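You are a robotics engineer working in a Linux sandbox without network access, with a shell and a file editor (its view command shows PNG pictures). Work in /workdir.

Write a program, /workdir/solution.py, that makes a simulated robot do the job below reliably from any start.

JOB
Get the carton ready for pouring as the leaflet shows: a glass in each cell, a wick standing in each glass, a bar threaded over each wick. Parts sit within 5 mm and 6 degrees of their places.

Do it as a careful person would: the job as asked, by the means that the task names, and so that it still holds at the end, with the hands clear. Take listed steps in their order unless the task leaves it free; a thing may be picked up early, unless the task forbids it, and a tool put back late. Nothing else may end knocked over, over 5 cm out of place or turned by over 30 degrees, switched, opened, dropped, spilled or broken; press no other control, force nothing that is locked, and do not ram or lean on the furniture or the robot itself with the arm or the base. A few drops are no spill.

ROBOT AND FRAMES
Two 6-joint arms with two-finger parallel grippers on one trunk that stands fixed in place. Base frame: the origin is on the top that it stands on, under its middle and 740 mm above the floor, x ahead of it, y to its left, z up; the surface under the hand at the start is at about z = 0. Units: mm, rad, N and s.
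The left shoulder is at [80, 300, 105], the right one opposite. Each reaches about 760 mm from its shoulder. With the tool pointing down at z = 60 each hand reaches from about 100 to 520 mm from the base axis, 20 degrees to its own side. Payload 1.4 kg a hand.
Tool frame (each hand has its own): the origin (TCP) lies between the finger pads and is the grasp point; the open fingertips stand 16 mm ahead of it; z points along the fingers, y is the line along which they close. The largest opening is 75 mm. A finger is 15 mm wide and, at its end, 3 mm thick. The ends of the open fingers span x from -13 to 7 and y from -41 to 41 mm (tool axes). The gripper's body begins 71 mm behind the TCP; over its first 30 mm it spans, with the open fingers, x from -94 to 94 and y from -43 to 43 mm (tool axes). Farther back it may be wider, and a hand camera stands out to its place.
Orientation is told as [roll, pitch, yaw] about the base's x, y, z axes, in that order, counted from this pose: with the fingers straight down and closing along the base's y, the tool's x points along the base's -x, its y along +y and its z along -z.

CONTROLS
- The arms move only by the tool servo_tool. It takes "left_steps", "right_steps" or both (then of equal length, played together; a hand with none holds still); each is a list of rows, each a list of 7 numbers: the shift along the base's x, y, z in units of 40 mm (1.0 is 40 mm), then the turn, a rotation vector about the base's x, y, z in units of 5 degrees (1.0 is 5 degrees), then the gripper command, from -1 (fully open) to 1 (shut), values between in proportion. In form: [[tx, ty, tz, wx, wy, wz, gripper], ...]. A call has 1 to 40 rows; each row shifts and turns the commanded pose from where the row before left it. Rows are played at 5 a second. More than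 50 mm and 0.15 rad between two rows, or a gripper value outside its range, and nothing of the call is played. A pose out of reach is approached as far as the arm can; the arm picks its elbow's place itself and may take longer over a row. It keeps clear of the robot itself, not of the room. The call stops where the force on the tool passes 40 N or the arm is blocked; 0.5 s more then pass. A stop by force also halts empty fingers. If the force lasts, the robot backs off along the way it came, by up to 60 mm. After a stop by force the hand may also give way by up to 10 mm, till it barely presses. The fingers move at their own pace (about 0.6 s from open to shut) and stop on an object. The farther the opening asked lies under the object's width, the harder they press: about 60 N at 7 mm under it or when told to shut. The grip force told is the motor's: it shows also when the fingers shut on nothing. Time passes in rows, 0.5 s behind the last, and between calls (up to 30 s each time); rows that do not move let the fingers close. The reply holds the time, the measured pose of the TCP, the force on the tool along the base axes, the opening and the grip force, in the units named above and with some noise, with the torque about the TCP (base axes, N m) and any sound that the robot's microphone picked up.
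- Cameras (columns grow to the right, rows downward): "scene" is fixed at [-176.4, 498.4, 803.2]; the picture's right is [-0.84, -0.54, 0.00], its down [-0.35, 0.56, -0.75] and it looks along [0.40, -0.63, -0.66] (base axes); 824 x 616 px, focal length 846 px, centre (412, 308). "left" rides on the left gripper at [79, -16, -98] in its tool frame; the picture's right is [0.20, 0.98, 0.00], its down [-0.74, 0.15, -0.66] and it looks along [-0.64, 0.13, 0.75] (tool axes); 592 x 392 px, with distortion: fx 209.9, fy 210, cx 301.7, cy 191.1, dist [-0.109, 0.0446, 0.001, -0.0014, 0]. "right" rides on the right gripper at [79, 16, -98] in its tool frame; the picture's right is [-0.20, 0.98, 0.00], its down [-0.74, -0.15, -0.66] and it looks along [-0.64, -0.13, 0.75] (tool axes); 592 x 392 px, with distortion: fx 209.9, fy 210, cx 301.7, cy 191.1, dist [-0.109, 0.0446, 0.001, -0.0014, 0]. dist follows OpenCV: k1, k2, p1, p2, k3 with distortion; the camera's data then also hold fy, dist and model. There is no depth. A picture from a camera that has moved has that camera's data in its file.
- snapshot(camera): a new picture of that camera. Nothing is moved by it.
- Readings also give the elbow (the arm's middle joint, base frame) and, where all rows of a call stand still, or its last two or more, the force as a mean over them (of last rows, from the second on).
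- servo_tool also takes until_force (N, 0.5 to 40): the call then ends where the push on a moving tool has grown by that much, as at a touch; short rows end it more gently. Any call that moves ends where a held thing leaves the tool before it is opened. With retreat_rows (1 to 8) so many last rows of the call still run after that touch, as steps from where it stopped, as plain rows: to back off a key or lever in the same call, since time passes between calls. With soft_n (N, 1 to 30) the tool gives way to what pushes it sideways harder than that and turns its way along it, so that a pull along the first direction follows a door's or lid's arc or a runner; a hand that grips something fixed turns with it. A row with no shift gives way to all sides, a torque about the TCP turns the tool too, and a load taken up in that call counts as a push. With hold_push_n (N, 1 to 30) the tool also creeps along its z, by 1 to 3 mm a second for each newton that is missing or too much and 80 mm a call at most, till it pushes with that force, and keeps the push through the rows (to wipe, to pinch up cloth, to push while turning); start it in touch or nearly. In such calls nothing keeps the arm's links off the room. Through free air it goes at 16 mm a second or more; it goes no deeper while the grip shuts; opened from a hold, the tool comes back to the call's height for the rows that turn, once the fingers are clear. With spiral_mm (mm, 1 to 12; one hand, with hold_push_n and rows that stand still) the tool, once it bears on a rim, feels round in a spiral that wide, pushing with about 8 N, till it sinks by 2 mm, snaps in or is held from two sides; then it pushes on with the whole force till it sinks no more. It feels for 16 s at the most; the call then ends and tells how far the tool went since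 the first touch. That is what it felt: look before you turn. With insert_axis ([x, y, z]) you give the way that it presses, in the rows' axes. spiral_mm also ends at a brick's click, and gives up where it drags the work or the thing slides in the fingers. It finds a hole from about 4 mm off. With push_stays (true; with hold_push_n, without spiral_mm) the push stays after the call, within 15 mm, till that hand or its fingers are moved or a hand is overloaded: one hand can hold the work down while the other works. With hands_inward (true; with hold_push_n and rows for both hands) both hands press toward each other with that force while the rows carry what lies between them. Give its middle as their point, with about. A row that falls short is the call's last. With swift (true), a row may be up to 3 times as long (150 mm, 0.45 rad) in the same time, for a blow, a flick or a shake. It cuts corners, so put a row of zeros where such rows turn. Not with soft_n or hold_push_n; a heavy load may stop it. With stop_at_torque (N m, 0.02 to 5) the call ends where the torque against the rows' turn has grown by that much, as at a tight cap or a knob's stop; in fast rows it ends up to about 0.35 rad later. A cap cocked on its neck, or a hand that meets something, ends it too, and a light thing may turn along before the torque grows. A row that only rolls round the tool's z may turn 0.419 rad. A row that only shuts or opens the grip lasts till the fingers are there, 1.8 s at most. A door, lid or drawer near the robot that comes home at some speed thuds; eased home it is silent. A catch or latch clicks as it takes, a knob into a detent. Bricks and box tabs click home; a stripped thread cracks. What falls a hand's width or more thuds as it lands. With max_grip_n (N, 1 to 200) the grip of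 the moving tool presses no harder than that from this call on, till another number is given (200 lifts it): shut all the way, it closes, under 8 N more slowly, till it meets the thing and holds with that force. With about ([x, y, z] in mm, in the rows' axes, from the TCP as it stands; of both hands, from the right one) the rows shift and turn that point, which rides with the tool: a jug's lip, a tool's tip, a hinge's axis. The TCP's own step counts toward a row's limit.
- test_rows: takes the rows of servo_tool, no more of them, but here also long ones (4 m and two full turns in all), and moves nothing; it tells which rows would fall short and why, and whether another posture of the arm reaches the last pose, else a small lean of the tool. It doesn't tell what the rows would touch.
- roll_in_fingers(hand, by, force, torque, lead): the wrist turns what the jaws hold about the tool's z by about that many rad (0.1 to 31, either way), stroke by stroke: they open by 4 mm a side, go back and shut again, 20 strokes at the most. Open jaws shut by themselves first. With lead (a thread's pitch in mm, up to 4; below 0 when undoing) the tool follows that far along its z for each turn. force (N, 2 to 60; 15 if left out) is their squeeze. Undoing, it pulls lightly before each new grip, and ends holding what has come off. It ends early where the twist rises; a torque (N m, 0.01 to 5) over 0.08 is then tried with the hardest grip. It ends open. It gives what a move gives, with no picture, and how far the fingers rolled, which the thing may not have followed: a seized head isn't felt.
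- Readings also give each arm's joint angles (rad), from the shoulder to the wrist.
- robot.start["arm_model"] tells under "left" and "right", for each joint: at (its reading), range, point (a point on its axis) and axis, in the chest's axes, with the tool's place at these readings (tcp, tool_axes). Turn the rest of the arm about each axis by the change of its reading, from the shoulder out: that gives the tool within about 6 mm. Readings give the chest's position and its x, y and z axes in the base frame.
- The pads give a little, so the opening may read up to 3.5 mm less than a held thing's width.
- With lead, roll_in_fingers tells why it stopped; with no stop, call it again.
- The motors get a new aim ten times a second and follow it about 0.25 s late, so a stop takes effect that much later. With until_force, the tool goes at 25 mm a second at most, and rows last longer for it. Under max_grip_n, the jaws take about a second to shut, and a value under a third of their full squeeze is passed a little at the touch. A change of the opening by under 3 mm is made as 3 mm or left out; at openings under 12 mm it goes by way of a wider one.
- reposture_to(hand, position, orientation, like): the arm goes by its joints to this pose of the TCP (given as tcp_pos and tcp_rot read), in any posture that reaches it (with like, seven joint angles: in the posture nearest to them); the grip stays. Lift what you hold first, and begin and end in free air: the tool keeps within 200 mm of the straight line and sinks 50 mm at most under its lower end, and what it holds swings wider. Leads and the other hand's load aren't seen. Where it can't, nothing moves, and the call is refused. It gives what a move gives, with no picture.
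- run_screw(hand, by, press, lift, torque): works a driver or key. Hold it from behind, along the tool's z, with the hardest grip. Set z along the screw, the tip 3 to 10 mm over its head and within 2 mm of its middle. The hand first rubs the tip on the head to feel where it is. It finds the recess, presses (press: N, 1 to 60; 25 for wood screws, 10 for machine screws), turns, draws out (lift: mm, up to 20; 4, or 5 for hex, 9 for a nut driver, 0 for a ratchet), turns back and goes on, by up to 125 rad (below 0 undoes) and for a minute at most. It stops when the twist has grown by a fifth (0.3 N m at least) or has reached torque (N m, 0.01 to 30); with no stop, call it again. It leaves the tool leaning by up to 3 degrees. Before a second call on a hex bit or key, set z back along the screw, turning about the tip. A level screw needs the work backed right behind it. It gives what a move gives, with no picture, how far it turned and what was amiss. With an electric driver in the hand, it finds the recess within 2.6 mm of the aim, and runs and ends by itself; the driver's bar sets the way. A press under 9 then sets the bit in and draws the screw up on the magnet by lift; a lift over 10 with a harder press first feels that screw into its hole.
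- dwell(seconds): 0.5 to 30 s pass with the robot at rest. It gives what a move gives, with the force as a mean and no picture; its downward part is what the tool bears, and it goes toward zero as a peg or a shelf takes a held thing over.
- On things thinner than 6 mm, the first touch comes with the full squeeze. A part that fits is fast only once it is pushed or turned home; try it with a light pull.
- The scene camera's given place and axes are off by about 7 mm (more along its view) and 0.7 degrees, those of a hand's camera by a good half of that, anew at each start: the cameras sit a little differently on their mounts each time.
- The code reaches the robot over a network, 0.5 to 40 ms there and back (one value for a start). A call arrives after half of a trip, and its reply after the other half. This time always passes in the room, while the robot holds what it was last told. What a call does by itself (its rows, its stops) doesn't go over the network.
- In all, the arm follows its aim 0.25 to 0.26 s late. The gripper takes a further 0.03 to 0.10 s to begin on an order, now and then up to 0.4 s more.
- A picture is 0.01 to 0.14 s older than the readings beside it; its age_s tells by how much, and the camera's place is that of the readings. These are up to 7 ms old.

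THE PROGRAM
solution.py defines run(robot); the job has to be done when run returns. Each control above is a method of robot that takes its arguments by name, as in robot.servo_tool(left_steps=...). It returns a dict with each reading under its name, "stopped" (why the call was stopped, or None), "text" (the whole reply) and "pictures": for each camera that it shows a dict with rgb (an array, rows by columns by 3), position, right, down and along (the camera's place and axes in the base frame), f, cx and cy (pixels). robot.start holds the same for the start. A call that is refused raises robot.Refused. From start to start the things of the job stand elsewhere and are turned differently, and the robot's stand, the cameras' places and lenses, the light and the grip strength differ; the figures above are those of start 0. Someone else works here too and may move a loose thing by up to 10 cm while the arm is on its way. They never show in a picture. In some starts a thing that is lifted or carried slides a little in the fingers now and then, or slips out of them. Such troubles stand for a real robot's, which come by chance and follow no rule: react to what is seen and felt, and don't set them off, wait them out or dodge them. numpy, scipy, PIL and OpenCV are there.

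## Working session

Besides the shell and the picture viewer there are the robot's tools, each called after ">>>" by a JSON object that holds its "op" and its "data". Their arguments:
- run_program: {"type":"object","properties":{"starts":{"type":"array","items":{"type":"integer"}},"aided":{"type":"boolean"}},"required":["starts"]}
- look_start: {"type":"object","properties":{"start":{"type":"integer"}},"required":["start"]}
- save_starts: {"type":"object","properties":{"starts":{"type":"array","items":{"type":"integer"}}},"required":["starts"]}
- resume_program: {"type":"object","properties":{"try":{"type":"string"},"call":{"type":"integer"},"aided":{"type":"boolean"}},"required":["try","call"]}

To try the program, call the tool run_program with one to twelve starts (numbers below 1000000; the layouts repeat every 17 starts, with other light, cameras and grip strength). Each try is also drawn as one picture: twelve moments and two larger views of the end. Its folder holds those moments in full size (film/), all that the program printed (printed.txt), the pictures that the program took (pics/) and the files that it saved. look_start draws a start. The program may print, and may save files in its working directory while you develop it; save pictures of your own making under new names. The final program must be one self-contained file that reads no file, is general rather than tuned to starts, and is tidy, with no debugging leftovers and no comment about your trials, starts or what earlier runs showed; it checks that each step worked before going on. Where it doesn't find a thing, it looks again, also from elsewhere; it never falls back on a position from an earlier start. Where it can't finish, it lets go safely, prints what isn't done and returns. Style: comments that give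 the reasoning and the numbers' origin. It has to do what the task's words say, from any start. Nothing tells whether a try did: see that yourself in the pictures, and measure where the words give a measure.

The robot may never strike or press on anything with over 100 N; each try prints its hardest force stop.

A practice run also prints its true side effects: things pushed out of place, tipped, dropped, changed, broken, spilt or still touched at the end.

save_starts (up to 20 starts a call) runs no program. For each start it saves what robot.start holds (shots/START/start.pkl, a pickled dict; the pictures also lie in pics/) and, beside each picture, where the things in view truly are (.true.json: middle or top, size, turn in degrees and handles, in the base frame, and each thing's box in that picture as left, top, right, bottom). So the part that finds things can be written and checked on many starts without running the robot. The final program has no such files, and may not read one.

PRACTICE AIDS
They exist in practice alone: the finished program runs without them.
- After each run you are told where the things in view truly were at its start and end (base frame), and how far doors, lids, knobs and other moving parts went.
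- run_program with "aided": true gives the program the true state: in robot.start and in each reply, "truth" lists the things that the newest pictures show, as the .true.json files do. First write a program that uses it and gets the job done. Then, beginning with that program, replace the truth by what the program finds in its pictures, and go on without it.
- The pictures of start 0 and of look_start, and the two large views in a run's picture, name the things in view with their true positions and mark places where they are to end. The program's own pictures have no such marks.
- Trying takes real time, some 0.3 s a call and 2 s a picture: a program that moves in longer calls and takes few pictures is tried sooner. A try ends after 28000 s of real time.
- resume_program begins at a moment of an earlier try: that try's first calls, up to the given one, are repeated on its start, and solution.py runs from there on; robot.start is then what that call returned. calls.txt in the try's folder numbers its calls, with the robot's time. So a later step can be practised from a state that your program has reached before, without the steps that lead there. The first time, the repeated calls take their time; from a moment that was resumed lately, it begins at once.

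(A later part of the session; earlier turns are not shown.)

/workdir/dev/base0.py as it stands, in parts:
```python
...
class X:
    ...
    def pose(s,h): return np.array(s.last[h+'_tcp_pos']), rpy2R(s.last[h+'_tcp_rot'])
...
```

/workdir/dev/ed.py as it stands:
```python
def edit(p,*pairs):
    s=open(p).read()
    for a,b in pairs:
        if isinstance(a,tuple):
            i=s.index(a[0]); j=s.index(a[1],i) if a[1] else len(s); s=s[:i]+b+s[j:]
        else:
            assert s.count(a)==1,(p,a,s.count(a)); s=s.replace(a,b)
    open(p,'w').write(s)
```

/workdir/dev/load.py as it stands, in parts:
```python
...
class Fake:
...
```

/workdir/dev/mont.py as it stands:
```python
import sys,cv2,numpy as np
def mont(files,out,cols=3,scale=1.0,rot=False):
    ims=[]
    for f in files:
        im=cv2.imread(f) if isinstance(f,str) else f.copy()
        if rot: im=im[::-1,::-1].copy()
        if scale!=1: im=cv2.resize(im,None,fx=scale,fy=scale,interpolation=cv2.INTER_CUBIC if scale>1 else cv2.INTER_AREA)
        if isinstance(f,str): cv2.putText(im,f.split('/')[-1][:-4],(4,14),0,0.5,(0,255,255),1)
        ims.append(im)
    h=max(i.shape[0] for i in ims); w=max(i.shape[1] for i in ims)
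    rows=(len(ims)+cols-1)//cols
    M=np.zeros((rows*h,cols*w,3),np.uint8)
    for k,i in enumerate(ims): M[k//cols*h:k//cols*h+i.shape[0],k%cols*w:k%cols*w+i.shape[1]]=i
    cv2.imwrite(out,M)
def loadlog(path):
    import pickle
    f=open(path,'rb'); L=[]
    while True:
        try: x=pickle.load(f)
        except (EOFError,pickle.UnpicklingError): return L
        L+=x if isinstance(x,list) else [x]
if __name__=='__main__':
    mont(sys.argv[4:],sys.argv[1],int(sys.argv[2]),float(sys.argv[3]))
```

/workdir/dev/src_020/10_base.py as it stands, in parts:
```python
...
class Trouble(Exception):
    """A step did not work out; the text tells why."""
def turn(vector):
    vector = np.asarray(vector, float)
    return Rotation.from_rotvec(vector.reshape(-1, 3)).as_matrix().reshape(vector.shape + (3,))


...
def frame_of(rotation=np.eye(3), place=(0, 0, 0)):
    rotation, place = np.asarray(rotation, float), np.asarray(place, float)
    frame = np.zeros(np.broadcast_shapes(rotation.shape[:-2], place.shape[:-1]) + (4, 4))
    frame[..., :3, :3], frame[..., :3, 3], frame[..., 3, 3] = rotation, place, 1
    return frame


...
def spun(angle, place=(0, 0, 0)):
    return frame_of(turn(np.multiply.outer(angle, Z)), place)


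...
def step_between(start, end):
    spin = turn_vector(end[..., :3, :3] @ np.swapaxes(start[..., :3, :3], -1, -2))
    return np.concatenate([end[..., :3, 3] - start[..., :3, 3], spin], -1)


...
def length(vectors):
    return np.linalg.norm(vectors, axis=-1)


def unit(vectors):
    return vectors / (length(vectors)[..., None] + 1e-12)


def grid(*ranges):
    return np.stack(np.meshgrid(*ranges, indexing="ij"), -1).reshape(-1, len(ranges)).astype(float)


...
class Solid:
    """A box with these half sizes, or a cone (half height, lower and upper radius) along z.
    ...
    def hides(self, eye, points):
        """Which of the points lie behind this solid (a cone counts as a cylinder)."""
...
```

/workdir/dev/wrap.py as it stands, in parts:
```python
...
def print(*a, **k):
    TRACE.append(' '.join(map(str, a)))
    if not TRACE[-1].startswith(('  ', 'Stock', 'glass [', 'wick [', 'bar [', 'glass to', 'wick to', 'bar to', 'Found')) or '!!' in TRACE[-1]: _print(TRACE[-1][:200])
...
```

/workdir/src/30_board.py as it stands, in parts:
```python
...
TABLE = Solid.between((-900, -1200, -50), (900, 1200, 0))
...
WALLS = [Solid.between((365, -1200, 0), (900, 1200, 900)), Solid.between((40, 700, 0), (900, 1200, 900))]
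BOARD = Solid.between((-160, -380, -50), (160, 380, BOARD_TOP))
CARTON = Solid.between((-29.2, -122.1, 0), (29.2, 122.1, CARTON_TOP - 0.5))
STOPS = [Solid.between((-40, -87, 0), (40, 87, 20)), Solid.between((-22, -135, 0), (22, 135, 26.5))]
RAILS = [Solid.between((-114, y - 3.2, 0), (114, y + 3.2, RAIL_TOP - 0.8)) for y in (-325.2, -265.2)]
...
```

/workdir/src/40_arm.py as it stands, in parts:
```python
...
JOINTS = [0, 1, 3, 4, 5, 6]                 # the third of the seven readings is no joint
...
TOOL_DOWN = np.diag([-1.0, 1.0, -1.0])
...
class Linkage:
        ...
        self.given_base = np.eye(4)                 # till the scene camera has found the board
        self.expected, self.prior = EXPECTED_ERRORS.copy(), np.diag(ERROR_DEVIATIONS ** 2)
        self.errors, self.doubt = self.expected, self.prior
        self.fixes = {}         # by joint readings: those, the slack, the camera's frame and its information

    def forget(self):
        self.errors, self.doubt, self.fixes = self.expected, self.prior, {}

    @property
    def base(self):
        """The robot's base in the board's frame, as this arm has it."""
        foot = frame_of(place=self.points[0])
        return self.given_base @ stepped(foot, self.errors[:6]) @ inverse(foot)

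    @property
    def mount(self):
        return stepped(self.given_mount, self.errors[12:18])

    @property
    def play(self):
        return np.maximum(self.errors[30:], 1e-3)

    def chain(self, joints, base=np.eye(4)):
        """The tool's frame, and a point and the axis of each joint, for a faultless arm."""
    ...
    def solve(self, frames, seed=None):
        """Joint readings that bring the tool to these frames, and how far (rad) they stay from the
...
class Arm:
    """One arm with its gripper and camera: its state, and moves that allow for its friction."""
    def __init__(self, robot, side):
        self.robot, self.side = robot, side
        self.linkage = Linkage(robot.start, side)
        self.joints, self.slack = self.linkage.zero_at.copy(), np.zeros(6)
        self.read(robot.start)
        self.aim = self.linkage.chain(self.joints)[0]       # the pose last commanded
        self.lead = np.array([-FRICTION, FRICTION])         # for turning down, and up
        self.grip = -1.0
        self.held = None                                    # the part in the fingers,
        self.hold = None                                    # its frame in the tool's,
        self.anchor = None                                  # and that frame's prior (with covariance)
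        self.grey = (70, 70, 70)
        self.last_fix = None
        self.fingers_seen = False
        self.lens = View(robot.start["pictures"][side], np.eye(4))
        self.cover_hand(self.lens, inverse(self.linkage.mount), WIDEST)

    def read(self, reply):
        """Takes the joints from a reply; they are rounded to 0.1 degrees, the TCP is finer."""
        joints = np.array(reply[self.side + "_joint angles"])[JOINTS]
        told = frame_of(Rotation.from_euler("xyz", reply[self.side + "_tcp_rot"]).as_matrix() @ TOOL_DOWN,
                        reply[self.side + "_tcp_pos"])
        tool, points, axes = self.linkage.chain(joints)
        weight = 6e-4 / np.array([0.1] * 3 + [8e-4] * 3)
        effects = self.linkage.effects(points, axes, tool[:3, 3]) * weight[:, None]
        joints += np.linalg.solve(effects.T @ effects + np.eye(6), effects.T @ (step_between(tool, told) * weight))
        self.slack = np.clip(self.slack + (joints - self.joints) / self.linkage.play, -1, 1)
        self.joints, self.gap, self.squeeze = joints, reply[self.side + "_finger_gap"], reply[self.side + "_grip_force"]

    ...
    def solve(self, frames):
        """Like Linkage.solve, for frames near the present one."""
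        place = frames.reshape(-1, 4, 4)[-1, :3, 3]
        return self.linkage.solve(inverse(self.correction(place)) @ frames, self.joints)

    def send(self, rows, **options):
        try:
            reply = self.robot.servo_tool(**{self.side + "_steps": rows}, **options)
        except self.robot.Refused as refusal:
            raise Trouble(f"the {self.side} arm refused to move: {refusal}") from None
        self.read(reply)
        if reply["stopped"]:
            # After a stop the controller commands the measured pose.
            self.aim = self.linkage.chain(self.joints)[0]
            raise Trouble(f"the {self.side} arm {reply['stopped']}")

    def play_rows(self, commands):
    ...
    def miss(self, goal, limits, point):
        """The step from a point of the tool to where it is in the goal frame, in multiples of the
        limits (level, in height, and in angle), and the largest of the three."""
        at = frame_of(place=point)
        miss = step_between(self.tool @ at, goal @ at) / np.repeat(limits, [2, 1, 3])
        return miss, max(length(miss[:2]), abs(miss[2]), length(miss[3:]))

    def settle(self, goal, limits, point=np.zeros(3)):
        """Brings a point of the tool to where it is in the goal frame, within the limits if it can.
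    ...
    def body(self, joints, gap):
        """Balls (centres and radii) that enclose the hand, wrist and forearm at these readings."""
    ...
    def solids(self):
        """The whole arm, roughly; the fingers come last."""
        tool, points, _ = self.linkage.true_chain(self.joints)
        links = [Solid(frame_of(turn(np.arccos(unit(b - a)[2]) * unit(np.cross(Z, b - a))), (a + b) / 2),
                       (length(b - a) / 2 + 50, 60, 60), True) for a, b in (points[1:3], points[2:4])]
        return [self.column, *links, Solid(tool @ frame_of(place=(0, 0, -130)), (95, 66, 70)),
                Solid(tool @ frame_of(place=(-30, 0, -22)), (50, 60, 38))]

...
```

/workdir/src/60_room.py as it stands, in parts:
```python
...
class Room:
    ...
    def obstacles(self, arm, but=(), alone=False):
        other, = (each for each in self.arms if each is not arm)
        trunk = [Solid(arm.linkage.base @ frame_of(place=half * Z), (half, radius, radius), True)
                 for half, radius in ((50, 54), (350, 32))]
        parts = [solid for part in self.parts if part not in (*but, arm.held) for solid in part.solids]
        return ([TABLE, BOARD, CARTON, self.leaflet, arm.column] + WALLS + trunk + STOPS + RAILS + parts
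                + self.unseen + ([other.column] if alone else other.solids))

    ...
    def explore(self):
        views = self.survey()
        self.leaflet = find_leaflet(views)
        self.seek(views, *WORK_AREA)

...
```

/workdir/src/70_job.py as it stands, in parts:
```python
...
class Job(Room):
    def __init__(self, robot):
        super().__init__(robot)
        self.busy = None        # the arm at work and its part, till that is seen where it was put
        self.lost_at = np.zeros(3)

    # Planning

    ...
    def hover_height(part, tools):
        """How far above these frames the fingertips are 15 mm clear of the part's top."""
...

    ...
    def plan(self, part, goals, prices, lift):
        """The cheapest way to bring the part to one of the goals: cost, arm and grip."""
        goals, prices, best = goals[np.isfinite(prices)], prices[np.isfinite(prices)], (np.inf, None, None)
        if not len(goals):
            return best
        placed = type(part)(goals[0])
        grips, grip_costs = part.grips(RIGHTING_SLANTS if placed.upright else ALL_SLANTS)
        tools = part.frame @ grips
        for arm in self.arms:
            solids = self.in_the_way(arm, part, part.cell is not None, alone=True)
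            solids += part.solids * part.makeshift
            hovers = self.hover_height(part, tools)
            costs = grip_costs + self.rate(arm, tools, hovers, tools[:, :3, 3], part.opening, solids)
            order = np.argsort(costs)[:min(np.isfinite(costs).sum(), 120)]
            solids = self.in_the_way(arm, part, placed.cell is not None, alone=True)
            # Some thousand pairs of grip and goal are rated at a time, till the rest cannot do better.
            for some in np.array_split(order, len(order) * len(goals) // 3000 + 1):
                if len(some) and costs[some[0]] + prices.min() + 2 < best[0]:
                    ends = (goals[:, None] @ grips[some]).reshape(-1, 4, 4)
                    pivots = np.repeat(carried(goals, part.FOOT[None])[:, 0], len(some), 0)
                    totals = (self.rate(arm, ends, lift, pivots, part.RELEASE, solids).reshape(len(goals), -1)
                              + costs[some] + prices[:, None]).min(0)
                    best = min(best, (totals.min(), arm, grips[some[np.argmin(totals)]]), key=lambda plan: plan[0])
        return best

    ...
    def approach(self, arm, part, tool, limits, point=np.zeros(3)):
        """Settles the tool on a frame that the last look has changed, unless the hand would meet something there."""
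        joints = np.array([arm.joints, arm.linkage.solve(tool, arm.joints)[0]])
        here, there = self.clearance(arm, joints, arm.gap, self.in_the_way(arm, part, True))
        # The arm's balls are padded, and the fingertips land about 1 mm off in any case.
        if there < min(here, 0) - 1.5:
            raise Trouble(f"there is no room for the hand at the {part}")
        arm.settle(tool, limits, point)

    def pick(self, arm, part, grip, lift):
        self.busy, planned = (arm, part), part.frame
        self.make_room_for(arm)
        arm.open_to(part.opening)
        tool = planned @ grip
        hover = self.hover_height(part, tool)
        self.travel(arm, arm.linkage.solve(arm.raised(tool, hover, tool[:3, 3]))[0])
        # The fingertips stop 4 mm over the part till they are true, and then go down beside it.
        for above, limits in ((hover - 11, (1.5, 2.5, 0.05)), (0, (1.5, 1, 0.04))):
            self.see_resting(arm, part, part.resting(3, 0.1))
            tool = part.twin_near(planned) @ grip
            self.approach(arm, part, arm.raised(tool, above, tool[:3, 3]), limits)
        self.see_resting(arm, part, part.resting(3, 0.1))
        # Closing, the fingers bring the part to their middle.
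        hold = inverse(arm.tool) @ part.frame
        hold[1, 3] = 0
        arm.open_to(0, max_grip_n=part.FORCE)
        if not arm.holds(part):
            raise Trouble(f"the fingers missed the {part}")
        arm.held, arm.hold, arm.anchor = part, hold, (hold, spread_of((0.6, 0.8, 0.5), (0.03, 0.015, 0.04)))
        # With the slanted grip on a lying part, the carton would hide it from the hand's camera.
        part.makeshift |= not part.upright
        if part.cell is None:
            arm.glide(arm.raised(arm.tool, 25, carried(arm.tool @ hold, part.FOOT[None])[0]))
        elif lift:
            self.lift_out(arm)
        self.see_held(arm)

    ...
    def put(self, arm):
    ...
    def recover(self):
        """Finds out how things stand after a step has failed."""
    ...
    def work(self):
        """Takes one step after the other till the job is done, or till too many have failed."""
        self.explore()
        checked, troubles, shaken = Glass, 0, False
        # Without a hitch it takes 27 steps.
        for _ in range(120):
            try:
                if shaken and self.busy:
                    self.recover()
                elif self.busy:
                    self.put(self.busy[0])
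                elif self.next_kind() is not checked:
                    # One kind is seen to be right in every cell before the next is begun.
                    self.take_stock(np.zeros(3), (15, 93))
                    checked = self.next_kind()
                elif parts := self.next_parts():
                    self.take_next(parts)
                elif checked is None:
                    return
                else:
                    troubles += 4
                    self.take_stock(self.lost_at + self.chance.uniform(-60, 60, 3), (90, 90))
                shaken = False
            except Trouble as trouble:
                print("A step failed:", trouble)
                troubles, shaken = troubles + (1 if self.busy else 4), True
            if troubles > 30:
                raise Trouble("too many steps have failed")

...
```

```bash
cd /workdir && cp -r src dev/src_025 && python3 - <<'EOF'
exec(open('dev/ed.py').read())
edit('src/40_arm.py',
('''        self.grip = -1.0
''','''        self.grip = -1.0
        self.berth = 0.0                                    # extra room that it gives the robot's body
'''),
('''        """Takes the joints from a reply; they are rounded to 0.1 degrees, the TCP is finer."""
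        joints = np.array(reply[self.side + "_joint angles"])[JOINTS]
''','''        """Takes the joints from a reply; they are rounded to 0.1 degrees, the TCP is finer."""
        self.reply, joints = reply, np.array(reply[self.side + "_joint angles"])[JOINTS]
'''),
('''        if reply["stopped"]:
            # After a stop the controller commands the measured pose.
            self.aim = self.linkage.chain(self.joints)[0]
            raise Trouble(f"the {self.side} arm {reply['stopped']}")
''','''        if f"{self.side} hand out of reach" in reply["text"]:
            # The joints' ends are allowed for, so it is the controller's own guard of the robot's body.
            self.berth += 20
            self.halt("fell short of its way")
        if reply["stopped"]:
            self.halt(reply["stopped"])

    def halt(self, why):
        """Gives up a move.  Rows count from the commanded pose, so that is reset to the measured one."""
        self.aim = self.linkage.chain(self.joints)[0]
        position, orientation, like = (self.reply[f"{self.side}_{name}"] for name in ("tcp_pos", "tcp_rot", "joint angles"))
        with contextlib.suppress(self.robot.Refused):
            self.read(self.robot.reposture_to(hand=self.side, position=position, orientation=orientation, like=like))
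        raise Trouble(f"the {self.side} arm {why}")
'''),
('''    @property
    def column(self):
        """The arm's foot with the shoulder on it."""
        foot = self.linkage.points[0] * [1, 1, 0]
        return Solid(self.linkage.base @ frame_of(place=foot + 75 * Z), (75, 52, 52), True)
''','''    def post(self, foot, height, radius):
        """An upright part of the robot as a solid; its foot is told in the base frame."""
        return Solid(self.linkage.base @ frame_of(place=foot + height / 2 * Z), (height / 2, radius, radius), True)

    def column(self, berth=0):
        """The arm's foot with the shoulder on it."""
        return self.post(self.linkage.points[0] * [1, 1, 0], 150, 52 + berth)
'''),
('return [self.column, *links,','return [self.column(), *links,'),
)
edit('src/60_room.py',
('''        trunk = [Solid(arm.linkage.base @ frame_of(place=half * Z), (half, radius, radius), True)
                 for half, radius in ((50, 54), (350, 32))]
''','''        body = [arm.column(arm.berth), arm.post(0, 100, 54 + arm.berth / 2), arm.post(0, 700, 32 + arm.berth / 2)]
'''),
('''        return ([TABLE, BOARD, CARTON, self.leaflet, arm.column] + WALLS + trunk + STOPS + RAILS + parts
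                + self.unseen + ([other.column] if alone else other.solids))''',
'''        return ([TABLE, BOARD, CARTON, self.leaflet] + WALLS + STOPS + RAILS + body + parts + self.unseen
                + ([other.column()] if alone else other.solids))'''),
)
edit('src/70_job.py',
('''        self.lost_at = np.zeros(3)
''','''        self.lost_at = np.zeros(3)
        self.failed = []        # the tool's frames at which taking a part has not worked
'''),
('''        tools = part.frame @ grips
        for arm in self.arms:
''','''        tools = part.frame @ grips
        for tool in self.failed:
            grip_costs = grip_costs + 6 * np.exp(-length(step_between(tools, tool) / np.repeat([25, 0.4], 3)) ** 2)
        for arm in self.arms:
'''),
('''        arm.settle(tool, limits, point)

''','''        arm.settle(tool, limits, point)
        # In free air it comes to rest within 3 mm and 0.035 rad.
        if arm.miss(tool, (4, 5, 0.08), point)[1] > 1:
            arm.halt(f"is held up at the {part}")

'''),
('''        hover = self.hover_height(part, tool)
        self.travel''','''        hover = self.hover_height(part, tool)
        self.failed.append(tool)
        self.travel'''),
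('''            raise Trouble(f"the fingers missed the {part}")
''','''            raise Trouble(f"the fingers missed the {part}")
        self.failed.pop()
'''),
('''        self.explore()
        checked, troubles, shaken = Glass, 0, False
        # Without a hitch it takes 27 steps.
        for _ in range(120):
            try:
                if shaken and self.busy:
                    self.recover()
                elif self.busy:
                    self.put(self.busy[0])
''','''        checked, troubles, shaken = Glass, 0, False
        # Without a hitch it takes 28 steps.
        for _ in range(120):
            try:
                if shaken and self.busy:
                    self.recover()
                elif self.busy:
                    self.put(self.busy[0])
                elif not self.parts:
                    troubles += 4
                    self.explore()
'''),
('if troubles > 30:','if troubles > 35:'),
)
EOF
awk 'length>120{print FILENAME": "FNR}' src/*.py; grep -n "column" src/*.py dev/*.py | cut -c1-150
```

```text
src/40_arm.py: 271
src/20_view.py:88:        # cv2.remap wants a map of under 32767 columns and rows.
src/40_arm.py:133:        """The step at `place` per rad of each joint, as columns."""
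src/40_arm.py:303:        wanted = np.stack([np.interp(times, marks, column) for column in knots.T], 1)
src/40_arm.py:399:    def column(self, berth=0):
src/40_arm.py:409:        return [self.column(), *links, Solid(tool @ frame_of(place=(0, 0, -130)), (95, 66, 70)),
src/50_parts.py:417:    TOP = Edges.loop(np.column_stack([CORNERS, [3] * 8]), 1, 2.5, trim=1.5, channel="colour")
src/60_room.py:40:        body = [arm.column(arm.berth), arm.post(0, 100, 54 + arm.berth / 2), arm.post(0, 700, 32 + arm.berth / 2)]
src/60_room.py:43:                + ([other.column()] if alone else other.solids))
dev/body.py:19:        c=Room.clearance(a,Q,75,[a.column]); t=Room.clearance(a,Q,75,trunk(a))
dev/body.py:20:        print(s,nm,len(Q),'column',np.percentile(c,[0,1,5,25,50,75,95,100]),'trunk',np.percentile(t,[0,1,5,25,50,75,95,100]),'both',np.
dev/body.py:21:  a=arms['right']; Q=BAD['right']; c=np.minimum(Room.clearance(a,Q,75,[a.column]),Room.clearance(a,Q,75,trunk(a))); np.set_printoptions
dev/body2.py:5:    return np.array([Room.clearance(a,Q,75,[a.column])]+[Room.clearance(a,Q,75,[t]) for t in trunk(a)])
dev/body2.py:8:    for j,nm in enumerate(('column','trunk foot','trunk')):
dev/l2.py:5:sol=[TABLE,TABLE,Solid.between((2000,0,0),(2010,10,10)),arm.column]
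```

```bash
cd /workdir && python3 - <<'EOF'
exec(open('dev/ed.py').read())
edit('src/40_arm.py',
('''        position, orientation, like = (self.reply[f"{self.side}_{name}"] for name in ("tcp_pos", "tcp_rot", "joint angles"))
        with contextlib.suppress(self.robot.Refused):
            self.read(self.robot.reposture_to(hand=self.side, position=position, orientation=orientation, like=like))
''','''        place, angles, joints = (self.reply[f"{self.side}_{name}"] for name in ("tcp_pos", "tcp_rot", "joint angles"))
        with contextlib.suppress(self.robot.Refused):
            self.read(self.robot.reposture_to(hand=self.side, position=place, orientation=angles, like=joints))
'''))
EOF
awk 'length>120{print FILENAME": "FNR}' src/*.py; dev/build.sh dev
```

```text
2228 solution.py
```

>>> {"op": "run_program", "data": {"starts": [300044,300048,20025], "aided": true}}

```text
start 300044: the program ran to its end; ended at 937 s after 629 calls; force stops 0; side effects: none; picture: runs/028_start300044/film.png
truly, at the start (base frame, mm): petal glass middle [160.0, 45.0, 43.0], turned -34.0 degrees; long wick middle [225.0, -415.0, 59.0], turned -90.0 degrees; centring bar middle [225.0, -515.0, 28.0], turned -90.0 degrees; petal glass middle [189.0, -94.0, 43.0], turned 32.0 degrees; long wick middle [285.0, -415.0, 59.0], turned -90.0 degrees; centring bar middle [285.0, -515.0, 28.0], turned -90.0 degrees; petal glass middle [535.0, 40.0, 21.0], turned -93.0 degrees; long wick middle [345.0, -415.0, 59.0], turned -90.0 degrees; centring bar middle [345.0, -515.0, 28.0], turned -90.0 degrees; petal glass middle [395.0, -328.0, 43.0], turned -142.0 degrees; long wick middle [405.0, -415.0, 59.0], turned -90.0 degrees; centring bar middle [405.0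, -515.0, 28.0], turned -90.0 degrees; pouring carton middle [315.0, -220.0, 30.0], turned -90.0 degrees; dark grey work board middle [315.0, -220.0, 14.0], turned -90.0 degrees
truly, at the end (base frame, mm): petal glass middle [315.0, -189.0, 46.0], turned 0.0 degrees; long wick middle [316.0, -313.0, 69.0], turned -50.0 degrees; centring bar middle [315.0, -251.0, 79.0], turned 1.0 degrees; petal glass middle [316.0, -315.0, 46.0], turned -45.0 degrees; long wick middle [316.0, -190.0, 69.0], turned -36.0 degrees; centring bar middle [316.0, -314.0, 79.0], turned 0.0 degrees; petal glass middle [315.0, -252.0, 46.0], turned -1.0 degrees; long wick middle [315.0, -252.0, 69.0], turned -65.0 degrees; centring bar middle [315.0, -126.0, 79.0], turned 0.0 degrees; petal glass middle [315.0, -127.0, 46.0], turned -45.0 degrees; long wick middle [315.0, -127.0, 69.0], turned -42.0 degrees; centring bar middle [315.0, -189.0, 79.0], turned 0.0 degrees; pouring carton middle [315.0, -220.0, 30.0], turned -90.0 degrees; dark grey work board middle [315.0, -220.0, 14.0], turned -90.0 degrees; wicking leaflet middle [593.0, -238.0, 133.0], turned -90.0 degrees
  !! call 153 stopped: stopped in row 14 (left hand): the held thing left the tool; the commanded pose is now the measured one
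A step failed: the left arm stopped in row 14 (left hand): the held thing left the tool; the commanded pose is now the measured one
The carton is ready.
calls 630 pictures 308 clock 937.4 cpu 216 MB 459

start 300048: the program ran to its end; ended at 748 s after 533 calls; force stops 0; side effects: none; picture: runs/028_start300048/film.png
truly, at the start (base frame, mm): petal glass middle [339.0, 198.0, 43.0], turned -64.0 degrees; long wick middle [275.0, -315.0, 59.0], turned -90.0 degrees; centring bar middle [275.0, -415.0, 28.0], turned -90.0 degrees; petal glass middle [209.0, -190.0, 43.0], turned 16.0 degrees; long wick middle [335.0, -315.0, 59.0], turned -90.0 degrees; centring bar middle [335.0, -415.0, 28.0], turned -90.0 degrees; petal glass middle [505.0, 232.0, 43.0], turned 49.0 degrees; long wick middle [395.0, -315.0, 59.0], turned -90.0 degrees; centring bar middle [395.0, -415.0, 28.0], turned -90.0 degrees; petal glass middle [477.0, -47.0, 43.0], turned 170.0 degrees; long wick middle [455.0, -315.0, 59.0], turned -90.0 degrees; centring bar middle [455.0, -415.0, 28.0], turned -90.0 degrees; pouring carton middle [365.0, -120.0, 30.0], turned -90.0 degrees; dark grey work board middle [365.0, -120.0, 14.0], turned -90.0 degrees; wicking leaflet middle [635.0, -120.0, 133.0], turned -90.0 degrees
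truly, at the end (base frame, mm): petal glass middle [364.0, -26.0, 46.0], turned -45.0 degrees; long wick middle [365.0, -212.0, 69.0], turned -68.0 degrees; centring bar middle [365.0, -212.0, 79.0], turned 0.0 degrees; petal glass middle [366.0, -213.0, 46.0], turned 90.0 degrees; long wick middle [366.0, -152.0, 69.0], turned -63.0 degrees; centring bar middle [365.0, -152.0, 79.0], turned 0.0 degrees; petal glass middle [365.0, -88.0, 46.0], turned -1.0 degrees; long wick middle [365.0, -88.0, 69.0], turned -57.0 degrees; centring bar middle [364.0, -89.0, 79.0], turned 0.0 degrees; petal glass middle [366.0, -151.0, 46.0], turned -45.0 degrees; long wick middle [365.0, -28.0, 69.0], turned -45.0 degrees; centring bar middle [365.0, -27.0, 79.0], turned 0.0 degrees; pouring carton middle [365.0, -120.0, 29.0], turned -90.0 degrees; dark grey work board middle [365.0, -120.0, 14.0], turned -90.0 degrees; wicking leaflet middle [635.0, -120.0, 133.0], turned -90.0 degrees
The carton is ready.
calls 534 pictures 270 clock 748.3 cpu 166 MB 460

start 20025: the program ran to its end; ended at 947 s after 621 calls; force stops 0; side effects: none; picture: runs/028_start20025/film.png
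truly, at the start (base frame, mm): petal glass middle [133.0, 18.0, 21.0], turned -90.0 degrees; long wick middle [275.0, -315.0, 59.0], turned -90.0 degrees; centring bar middle [275.0, -415.0, 28.0], turned -90.0 degrees; petal glass middle [284.0, 40.0, 43.0], turned -130.0 degrees; long wick middle [335.0, -315.0, 59.0], turned -90.0 degrees; centring bar middle [335.0, -415.0, 28.0], turned -90.0 degrees; petal glass middle [373.0, 229.0, 43.0], turned 62.0 degrees; long wick middle [395.0, -315.0, 59.0], turned -90.0 degrees; centring bar middle [395.0, -415.0, 28.0], turned -90.0 degrees; petal glass middle [471.0, -168.0, 43.0], turned -106.0 degrees; long wick middle [455.0, -315.0, 59.0], turned -90.0 degrees; centring bar middle [455.0, -415.0, 28.0], turned -90.0 degrees; pouring carton middle [365.0, -120.0, 30.0], turned -90.0 degrees; dark grey work board middle [365.0, -120.0, 14.0], turned -90.0 degrees; wicking leaflet middle [635.0, -120.0, 133.0], turned -90.0 degrees
truly, at the end (base frame, mm): petal glass middle [366.0, -213.0, 46.0], turned 90.0 degrees; long wick middle [365.0, -212.0, 69.0], turned -69.0 degrees; centring bar middle [366.0, -213.0, 79.0], turned 1.0 degrees; petal glass middle [365.0, -150.0, 46.0], turned -89.0 degrees; long wick middle [366.0, -90.0, 69.0], turned -51.0 degrees; centring bar middle [366.0, -151.0, 79.0], turned 0.0 degrees; petal glass middle [365.0, -27.0, 46.0], turned -135.0 degrees; long wick middle [365.0, -151.0, 69.0], turned -67.0 degrees; centring bar middle [366.0, -89.0, 79.0], turned 0.0 degrees; petal glass middle [365.0, -89.0, 46.0], turned 0.0 degrees; pouring carton middle [365.0, -120.0, 30.0], turned -90.0 degrees; dark grey work board middle [365.0, -120.0, 14.0], turned -90.0 degrees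; wicking leaflet middle [635.0, -120.0, 133.0], turned -90.0 degrees
The carton is ready.
calls 622 pictures 320 clock 947.3 cpu 229 MB 463
```

View /workdir/runs/028_start20025/film.png

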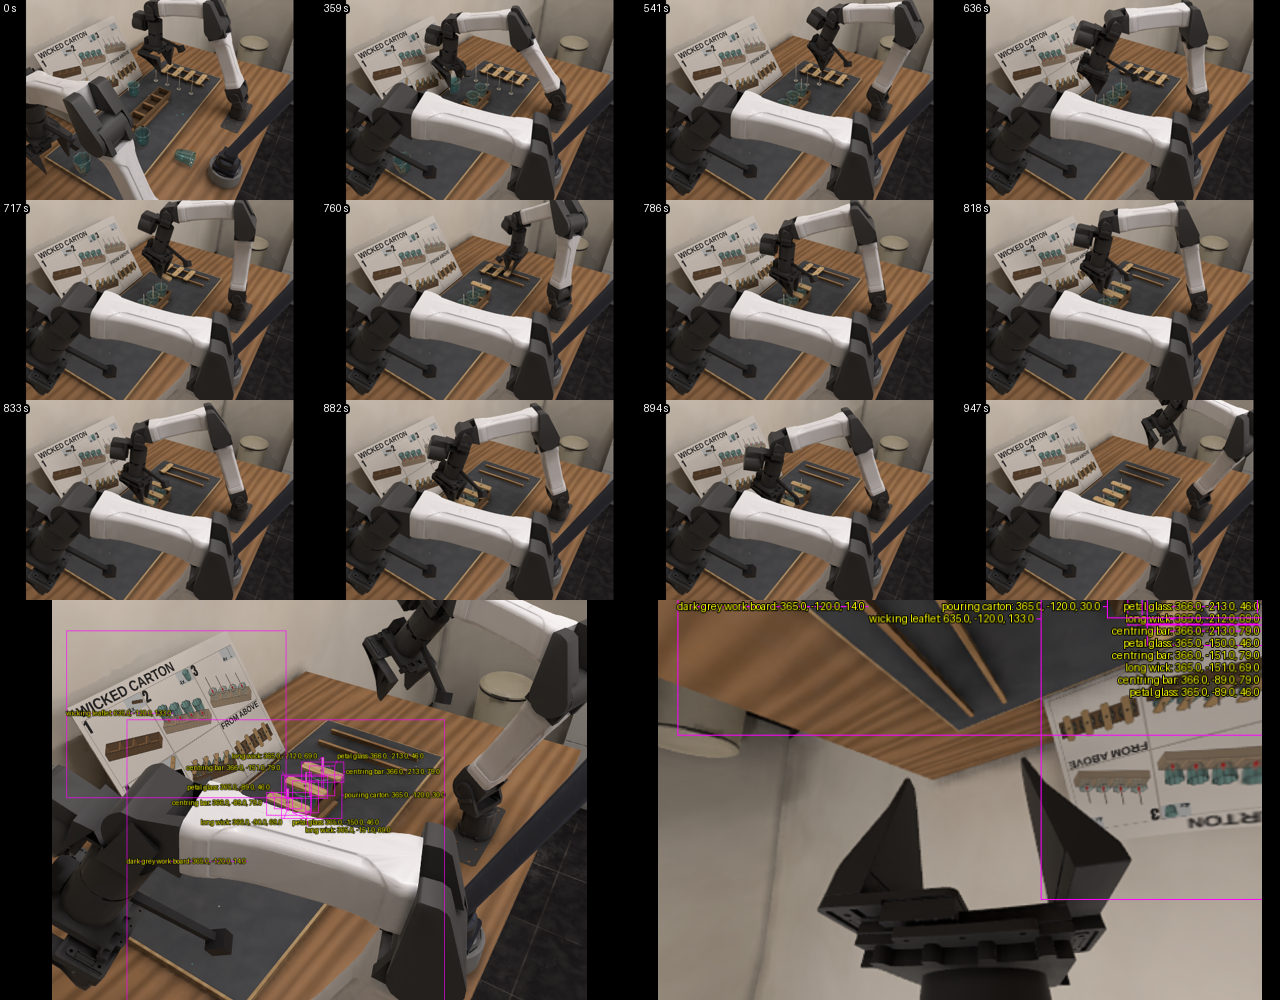

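```bash
cd /workdir && grep -v "^    #\|^      settle" runs/028_start300044/trace.txt | cut -c1-220 | head -40; grep Stock runs/028_start20025/trace.txt | tail -1; ls runs/028_start20025 runs/028_start20025/film; ls runs/028_start20025/pics | tail -8
```

```text
Found [('glass', [79.6, -107.9, 43.0], 0.0, 0.59), ('glass', [-125.9, 125.9, 43.0], 0.0, 0.47), ('glass', [-154.8, 265.0, 42.9], 0.0, 0.27), ('glass', [218.3, 260.6, 21.5], 1.46, 0.26), ('wick', [29.6, -194.9, 59.2], 0.0
glass [-125.9  125.9   43. ] right fault inf 
glass to [  0. -93.  46.]
glass [  79.6 -107.9   43. ] right fault inf 
glass to [ 0. 93. 46.]
glass [-154.8  265.    42.9] right fault inf 
glass to [ 0. 31. 46.]
glass [218.3 260.6  21.5] left fault inf 
  !! call 153 stopped: stopped in row 14 (left hand): the held thing left the tool; the commanded pose is now the measured one
A step failed: the left arm stopped in row 14 (left hand): the held thing left the tool; the commanded pose is now the measured one
Found [('glass', [103.3, 202.9, 34.4], 1.45, 0.32)]
Stock: [('glass', [-0.3, 93.0, 46.0], 0.2), ('glass', [-0.3, -93.3, 46.0], 0.3), ('glass', [-0.1, 31.2, 46.0], 0.1)]
glass [103.3 202.9  34.4] right fault inf 
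glass to [ 35. 210.  43.]
glass [ 33.8 210.   43. ] right fault inf 
glass to [  0. -31.  46.]
Stock: [('glass', [-0.5, 92.8, 46.0], 0.2), ('glass', [-0.1, -93.4, 46.0], 0.2), ('glass', [-0.3, 31.0, 45.9], 0.3), ('glass', [-0.8, -31.1, 45.9], 0.9)]
wick [ -90.2 -195.1   59.1] right fault inf 
wick to [ -0.1 -93.2  69. ]
wick [ -30.1 -195.    59. ] right fault inf 
wick to [-0.1 31.  69. ]
wick [  29.6 -195.    59.2] right fault inf 
wick to [ -0.4 -31.1  69. ]
wick [  89.4 -195.    59.2] right fault inf 
wick to [-0.2 92.9 69. ]
Stock: [('glass', [-0.3, 92.9, 45.9], 0.4), ('glass', [0.3, -94.3, 45.9], 0.3), ('glass', [-0.3, 31.0, 45.9], 0.4), ('wick', [-0.9, -32.0, 69.0], 0.3), ('wick', [-0.6, 93.5, 68.9], 0.4), ('wick', [0.8, 30.4, 69.0], 0.0),
bar [ -89.9 -294.8   28. ] right fault inf 
bar to [ -0.5 -31.4  79. ]
bar [ -30.  -294.9   28.1] right fault inf 
bar to [  0.2 -93.2  79. ]
bar [  30.  -294.9   28. ] right fault inf 
bar to [-0.3 93.1 79. ]
bar [  90.  -295.2   28.1] right fault inf 
bar to [ 0.2 30.8 79. ]
Stock: [('glass', [-0.3, 92.9, 45.9], 0.4), ('glass', [0.7, -94.8, 46.0], 0.6), ('glass', [-0.1, 31.2, 45.8], 0.5), ('wick', [-1.4, -31.5, 68.8], 0.4), ('wick', [-0.6, 93.9, 69.1], 0.1), ('wick', [0.2, 30.9, 69.1], 0.1),
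The carton is ready.
calls 630 pictures 308 clock 937.4 cpu 216 MB 459
Stock: [('glass', [-0.5, -30.2, 45.9], 1.4), ('glass', [-0.5, 92.6, 46.0], 0.3), ('glass', [-0.1, 30.9, 46.0], 0.6), ('wick', [0.1, 30.2, 69.2], 0.1), ('wick', [-0.6, -92.5, 69.3], 0.4), ('wick', [-0.9, -31.4, 69.1], 0.1), ('wick', [0.3, 92.2, 69.3], 0.1), ('bar', [0.4, -92.5, 79.2], 1.0), ('bar', [0.4, 30.6, 79.0], 0.3), ('bar', [0.5, -30.5, 79.0], 0.1), ('bar', [-0.2, 92.5, 79.0], 0.4), ('glass', [1.2, -92.9, 45.9], 0.5)]
runs/028_start20025:
calls.txt
film
film.png
log.pkl
pics
printed.txt
seeks.pkl
solution.py
trace.txt

runs/028_start20025/film:
00_0s.png
01_359s.png
02_541s.png
03_636s.png
04_717s.png
05_760s.png
06_786s.png
07_818s.png
08_833s.png
09_882s.png
10_894s.png
11_947s.png
639_right.json
639_right.png
641_right.json
641_right.png
643_right.json
643_right.png
644_scene.json
644_scene.png
```

```bash
cd /workdir && export OMP_NUM_THREADS=1 && cat dev/load.py | head -30; python3 - <<'EOF'
import cv2,numpy as np
P=[cv2.imread(f'runs/028_start20025/pics/{n}_right.png') for n in (637,639,641,643)]
cv2.imwrite('/tmp/m.png',np.vstack([np.hstack(P[:2]),np.hstack(P[2:])]))
EOF
cat > dev/park.py <<'EOF'
exec(open('/workdir/dev/load.py').read())
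import glob,json
res={}
for d in sorted(glob.glob('shots/*')):
    st=pickle.load(open(d+'/start.pkl','rb')); arm=Arm(Fake(st),'left'); arm.linkage.errors=0*arm.linkage.errors
    T=json.load(open(glob.glob(d+'/pics/*scene.true.json')[0])); T=T if isinstance(T,list) else T.get('things',T)
    C=[t for t in T if 'board' in t['name'] or 'carton' in t['name']]
    if not C: continue
    c=np.array(C[0]['centre'])*[1,1,0]; eye=np.array(st['pictures']['scene']['position'])
    pts=c+grid([0],[-93,-31,31,93],[70,110])
    for b,r,h,tl in itertools.product((0.35,0.7,1.0),(200,250,330),(150,210),(0.3,0.6)):
        tool=spun(b,arm.linkage.points[0]*[1,1,0])@frame_of(turn(-tl*Y)@TOOL_DOWN,(r,0,h))
        q,room=arm.linkage.solve(tool)
        if room<0.04: continue
        _,P,_=arm.linkage.chain(q)
        links=[Solid(frame_of(turn(np.arccos(unit(b_-a)[2])*unit(np.cross(Z,b_-a))),(a+b_)/2),(length(b_-a)/2+50,60,60),True) for a,b_ in (P[1:3],P[2:4])]
        hid=np.any([s.hides(eye,pts) for s in links],0)
        res.setdefault((b,r,h,tl),[]).append((hid.mean(),hid.any(),q[1],P[2][2],P[3][2]))
for k,v in res.items(): print(k,len(v),np.mean(v,0).round(2).tolist())
EOF
python3 dev/park.py
```

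```text
import sys,pickle,time,json,glob,os
sys.path.insert(0,'/workdir/dev')
for f in sorted(glob.glob('/workdir/src/*.py')):
    exec(compile(open(f).read(),f,'exec'))
np.set_printoptions(precision=1,suppress=True,linewidth=200)
from mont import mont,loadlog
class Fake:
    def __init__(s,start): s.start=start; s.next=None
    def snapshot(s,camera): return s.next
def cached(run):
    D,things,o=pickle.load(open('/workdir/runs/'+run+'/views.pkl','rb')); V=[]
    for d in D:
        if d['grey'] is None: continue
        v=View(d['pic'],d['frame']); v.covered=d['covered']; v.side=d['side']; v.tool=d['tool']; v.grey=d['grey']; v.balance(v.grey); V.append(v)
    return V,things,o
RUNS=('003_start0','003_start2','003_start9','003_start11')
(0.35, 200, 150, 0.3) 77 [0.05, 0.23, -0.38, 350.31, 392.57]
(0.35, 200, 150, 0.6) 77 [0.02, 0.1, -0.67, 311.87, 373.16]
(0.35, 200, 210, 0.3) 77 [0.08, 0.26, -0.32, 355.98, 452.57]
(0.35, 200, 210, 0.6) 77 [0.07, 0.23, -0.59, 324.36, 433.17]
(0.35, 250, 150, 0.3) 77 [0.06, 0.21, -0.19, 364.32, 392.56]
(0.35, 250, 150, 0.6) 77 [0.03, 0.14, -0.47, 340.45, 373.18]
(0.35, 250, 210, 0.3) 77 [0.07, 0.21, -0.14, 366.55, 452.57]
(0.35, 250, 210, 0.6) 77 [0.07, 0.22, -0.41, 346.68, 433.17]
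(0.35, 330, 150, 0.3) 77 [0.03, 0.1, 0.11, 367.32, 392.57]
(0.35, 330, 150, 0.6) 77 [0.06, 0.19, -0.16, 365.75, 373.17]
(0.35, 330, 210, 0.3) 77 [0.02, 0.08, 0.17, 365.29, 452.56]
(0.35, 330, 210, 0.6) 77 [0.07, 0.21, -0.12, 366.99, 433.16]
(0.7, 200, 150, 0.3) 77 [0.07, 0.23, -0.38, 350.31, 392.57]
(0.7, 200, 150, 0.6) 77 [0.02, 0.12, -0.67, 311.87, 373.16]
(0.7, 200, 210, 0.3) 77 [0.09, 0.26, -0.32, 355.98, 452.57]
(0.7, 200, 210, 0.6) 77 [0.08, 0.23, -0.59, 324.36, 433.17]
(0.7, 250, 150, 0.3) 77 [0.06, 0.21, -0.19, 364.32, 392.56]
(0.7, 250, 150, 0.6) 77 [0.05, 0.16, -0.47, 340.45, 373.18]
(0.7, 250, 210, 0.3) 77 [0.06, 0.19, -0.14, 366.55, 452.57]
(0.7, 250, 210, 0.6) 77 [0.08, 0.25, -0.41, 346.68, 433.17]
(0.7, 330, 150, 0.3) 77 [0.02, 0.06, 0.11, 367.32, 392.57]
(0.7, 330, 150, 0.6) 77 [0.06, 0.18, -0.16, 365.75, 373.17]
(0.7, 330, 210, 0.3) 77 [0.01, 0.05, 0.17, 365.29, 452.56]
(0.7, 330, 210, 0.6) 77 [0.06, 0.19, -0.12, 366.99, 433.16]
(1.0, 200, 150, 0.3) 77 [0.09, 0.23, -0.38, 350.31, 392.57]
(1.0, 200, 150, 0.6) 77 [0.04, 0.12, -0.67, 311.87, 373.16]
(1.0, 200, 210, 0.3) 77 [0.1, 0.26, -0.32, 355.98, 452.57]
(1.0, 200, 210, 0.6) 77 [0.1, 0.25, -0.59, 324.36, 433.17]
(1.0, 250, 150, 0.3) 77 [0.07, 0.21, -0.19, 364.32, 392.56]
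(1.0, 250, 150, 0.6) 77 [0.07, 0.21, -0.47, 340.45, 373.18]
(1.0, 250, 210, 0.3) 77 [0.06, 0.18, -0.14, 366.55, 452.57]
(1.0, 250, 210, 0.6) 77 [0.1, 0.26, -0.41, 346.68, 433.17]
(1.0, 330, 150, 0.3) 77 [0.01, 0.05, 0.11, 367.32, 392.57]
(1.0, 330, 150, 0.6) 77 [0.06, 0.17, -0.16, 365.75, 373.17]
(1.0, 330, 210, 0.3) 77 [0.01, 0.04, 0.17, 365.29, 452.56]
(1.0, 330, 210, 0.6) 77 [0.06, 0.18, -0.12, 366.99, 433.16]
```

View /tmp/m.png

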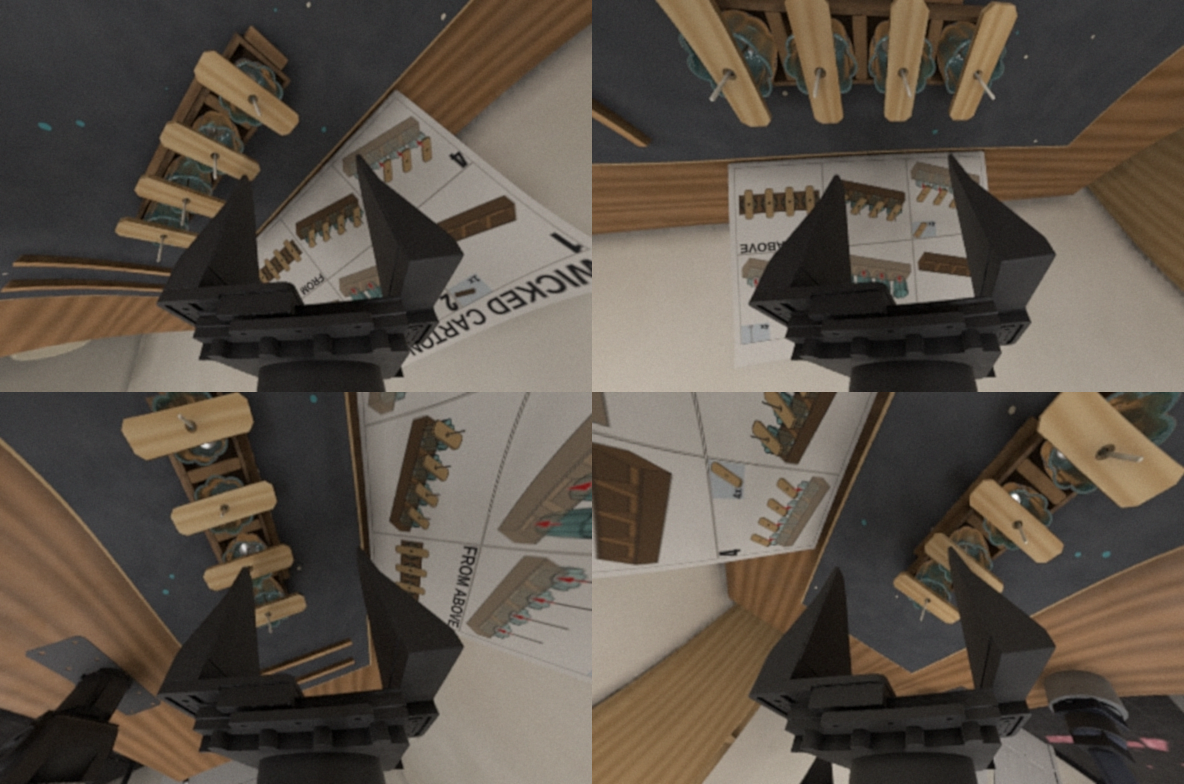

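```bash
cd /workdir && export OMP_NUM_THREADS=1 && cat src/30_board.py | sed -n 1,50p; python3 - <<'EOF'
import pickle,glob,numpy as np,cv2
S=[pickle.load(open(f,'rb')) for f in sorted(glob.glob('shots/*/start.pkl'))]
for s in ('left','right'):
    P=np.array([x[s+'_tcp_pos'] for x in S]); print(s,P.min(0),P.max(0))
P=np.array([x['pictures']['scene']['position'] for x in S]); print(P.min(0),P.max(0))
im=[cv2.resize(np.asarray(x['pictures']['left']['rgb'])[...,::-1],(296,196)) for x in S[:20]]
cv2.imwrite('/tmp/m.png',np.vstack([np.hstack(im[i*4:i*4+4]) for i in range(5)]))
EOF
```

```text
# ------------------------------------------------------------------------------------------------
# The work board and what is fixed on it.  Sizes were measured in the hand cameras' pictures;
# outlines are those of the flat top faces, which bevels make up to 0.8 mm smaller.
# ------------------------------------------------------------------------------------------------

BOARD_TOP = 13.0
MAT = np.array([155.1, 375.5])              # half sizes of the grey face; a 5 mm wooden rim follows
CELLS = [-93.0, -31.0, 31.0, 93.0]          # y of the 51 mm cells' middles
CELL_FLOOR = 16.0
CARTON_TOP = 46.0
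RAIL_TOP = 25.0

TABLE = Solid.between((-900, -1200, -50), (900, 1200, 0))
# Behind the table is a wall, and by its far left corner a tall shelf.
WALLS = [Solid.between((365, -1200, 0), (900, 1200, 900)), Solid.between((40, 700, 0), (900, 1200, 900))]
BOARD = Solid.between((-160, -380, -50), (160, 380, BOARD_TOP))
CARTON = Solid.between((-29.2, -122.1, 0), (29.2, 122.1, CARTON_TOP - 0.5))
STOPS = [Solid.between((-40, -87, 0), (40, 87, 20)), Solid.between((-22, -135, 0), (22, 135, 26.5))]
RAILS = [Solid.between((-114, y - 3.2, 0), (114, y + 3.2, RAIL_TOP - 0.8)) for y in (-325.2, -265.2)]

BOLD_EDGES = Edges.join([Edges.loop(rectangle(-MAT[0], MAT[0], -MAT[1], MAT[1], BOARD_TOP), -1, 6),
                         Edges.loop(rectangle(-29.22, 29.22, -122.15, 122.15, CARTON_TOP), 1, 4)])
ALL_EDGES = Edges.join(
    [BOLD_EDGES]
    + [Edges.loop(rectangle(-25.8, 25.8, max(y - 26.35, -118.8), min(y + 26.35, 118.8), 45.8), -1, 5)
       for y in CELLS]
    + [Edges.loop(rectangle(-114.2, 114.2, y - 3.2, y + 3.2, 24.5), 1, 5) for y in (-325.2, -265.2)]
    + [Edges.line((40.1 * s, -85, 20.4), (40.1 * s, 85, 20.4), -s * X, 5) for s in (-1, 1)]
    + [Edges.line((-22, 135 * s, 26.85), (22, 135 * s, 26.85), -s * Y, 4) for s in (-1, 1)])


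def wood_pattern():
    """Points just inside and outside the board's and the carton's outline: 1 on wood, -1 on grey."""
    loops = [(rectangle(-149, 149, -369, 369, BOARD_TOP), 14, -1), (rectangle(-163, 163, -383, 383, 8), 14, 1),
             (rectangle(-22, 22, -116, 116, 44), 6, 1), (rectangle(-52, 52, -146, 146, 20), 8, -1),
             (rectangle(-100, 100, -325, -265, RAIL_TOP), 12, 1), (rectangle(-100, 100, 265, 325, RAIL_TOP), 12, -1)]
    points = [Edges.loop(corners, 1, spacing).points for corners, spacing, _ in loops]
    return np.concatenate(points), np.concatenate([np.full(len(p), loop[2]) for p, loop in zip(points, loops)])


PATTERN, PATTERN_SIGN = wood_pattern()


def board_grey(view):
    """The colour of the board's grey face in this view, or None if too little of it shows."""
    pixels = view.project(grid(np.linspace(-140, 140, 30), np.linspace(-360, 360, 70), [BOARD_TOP]))
    colours = view.sample(cv2.blur(view.rgb, (5, 5)), pixels[view.shows(pixels)]).astype(float)
    neutral = np.abs(colours[:, :2] - colours[:, 2:]).max(1, initial=0) < 0.1 * colours.sum(1)
    colours = colours[neutral & (colours.sum(1) > 90) & (colours.sum(1) < 400)]
    return np.median(colours, 0) if len(colours) > 40 else None
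left [394.9 293.9 111.2] [398.4 295.8 121.6]
right [ 193.1 -524.   121.5] [ 398.9 -294.1  124.3]
[ -903.6 -1643.6   501. ] [ 100.  1196.5 1515.9]
```

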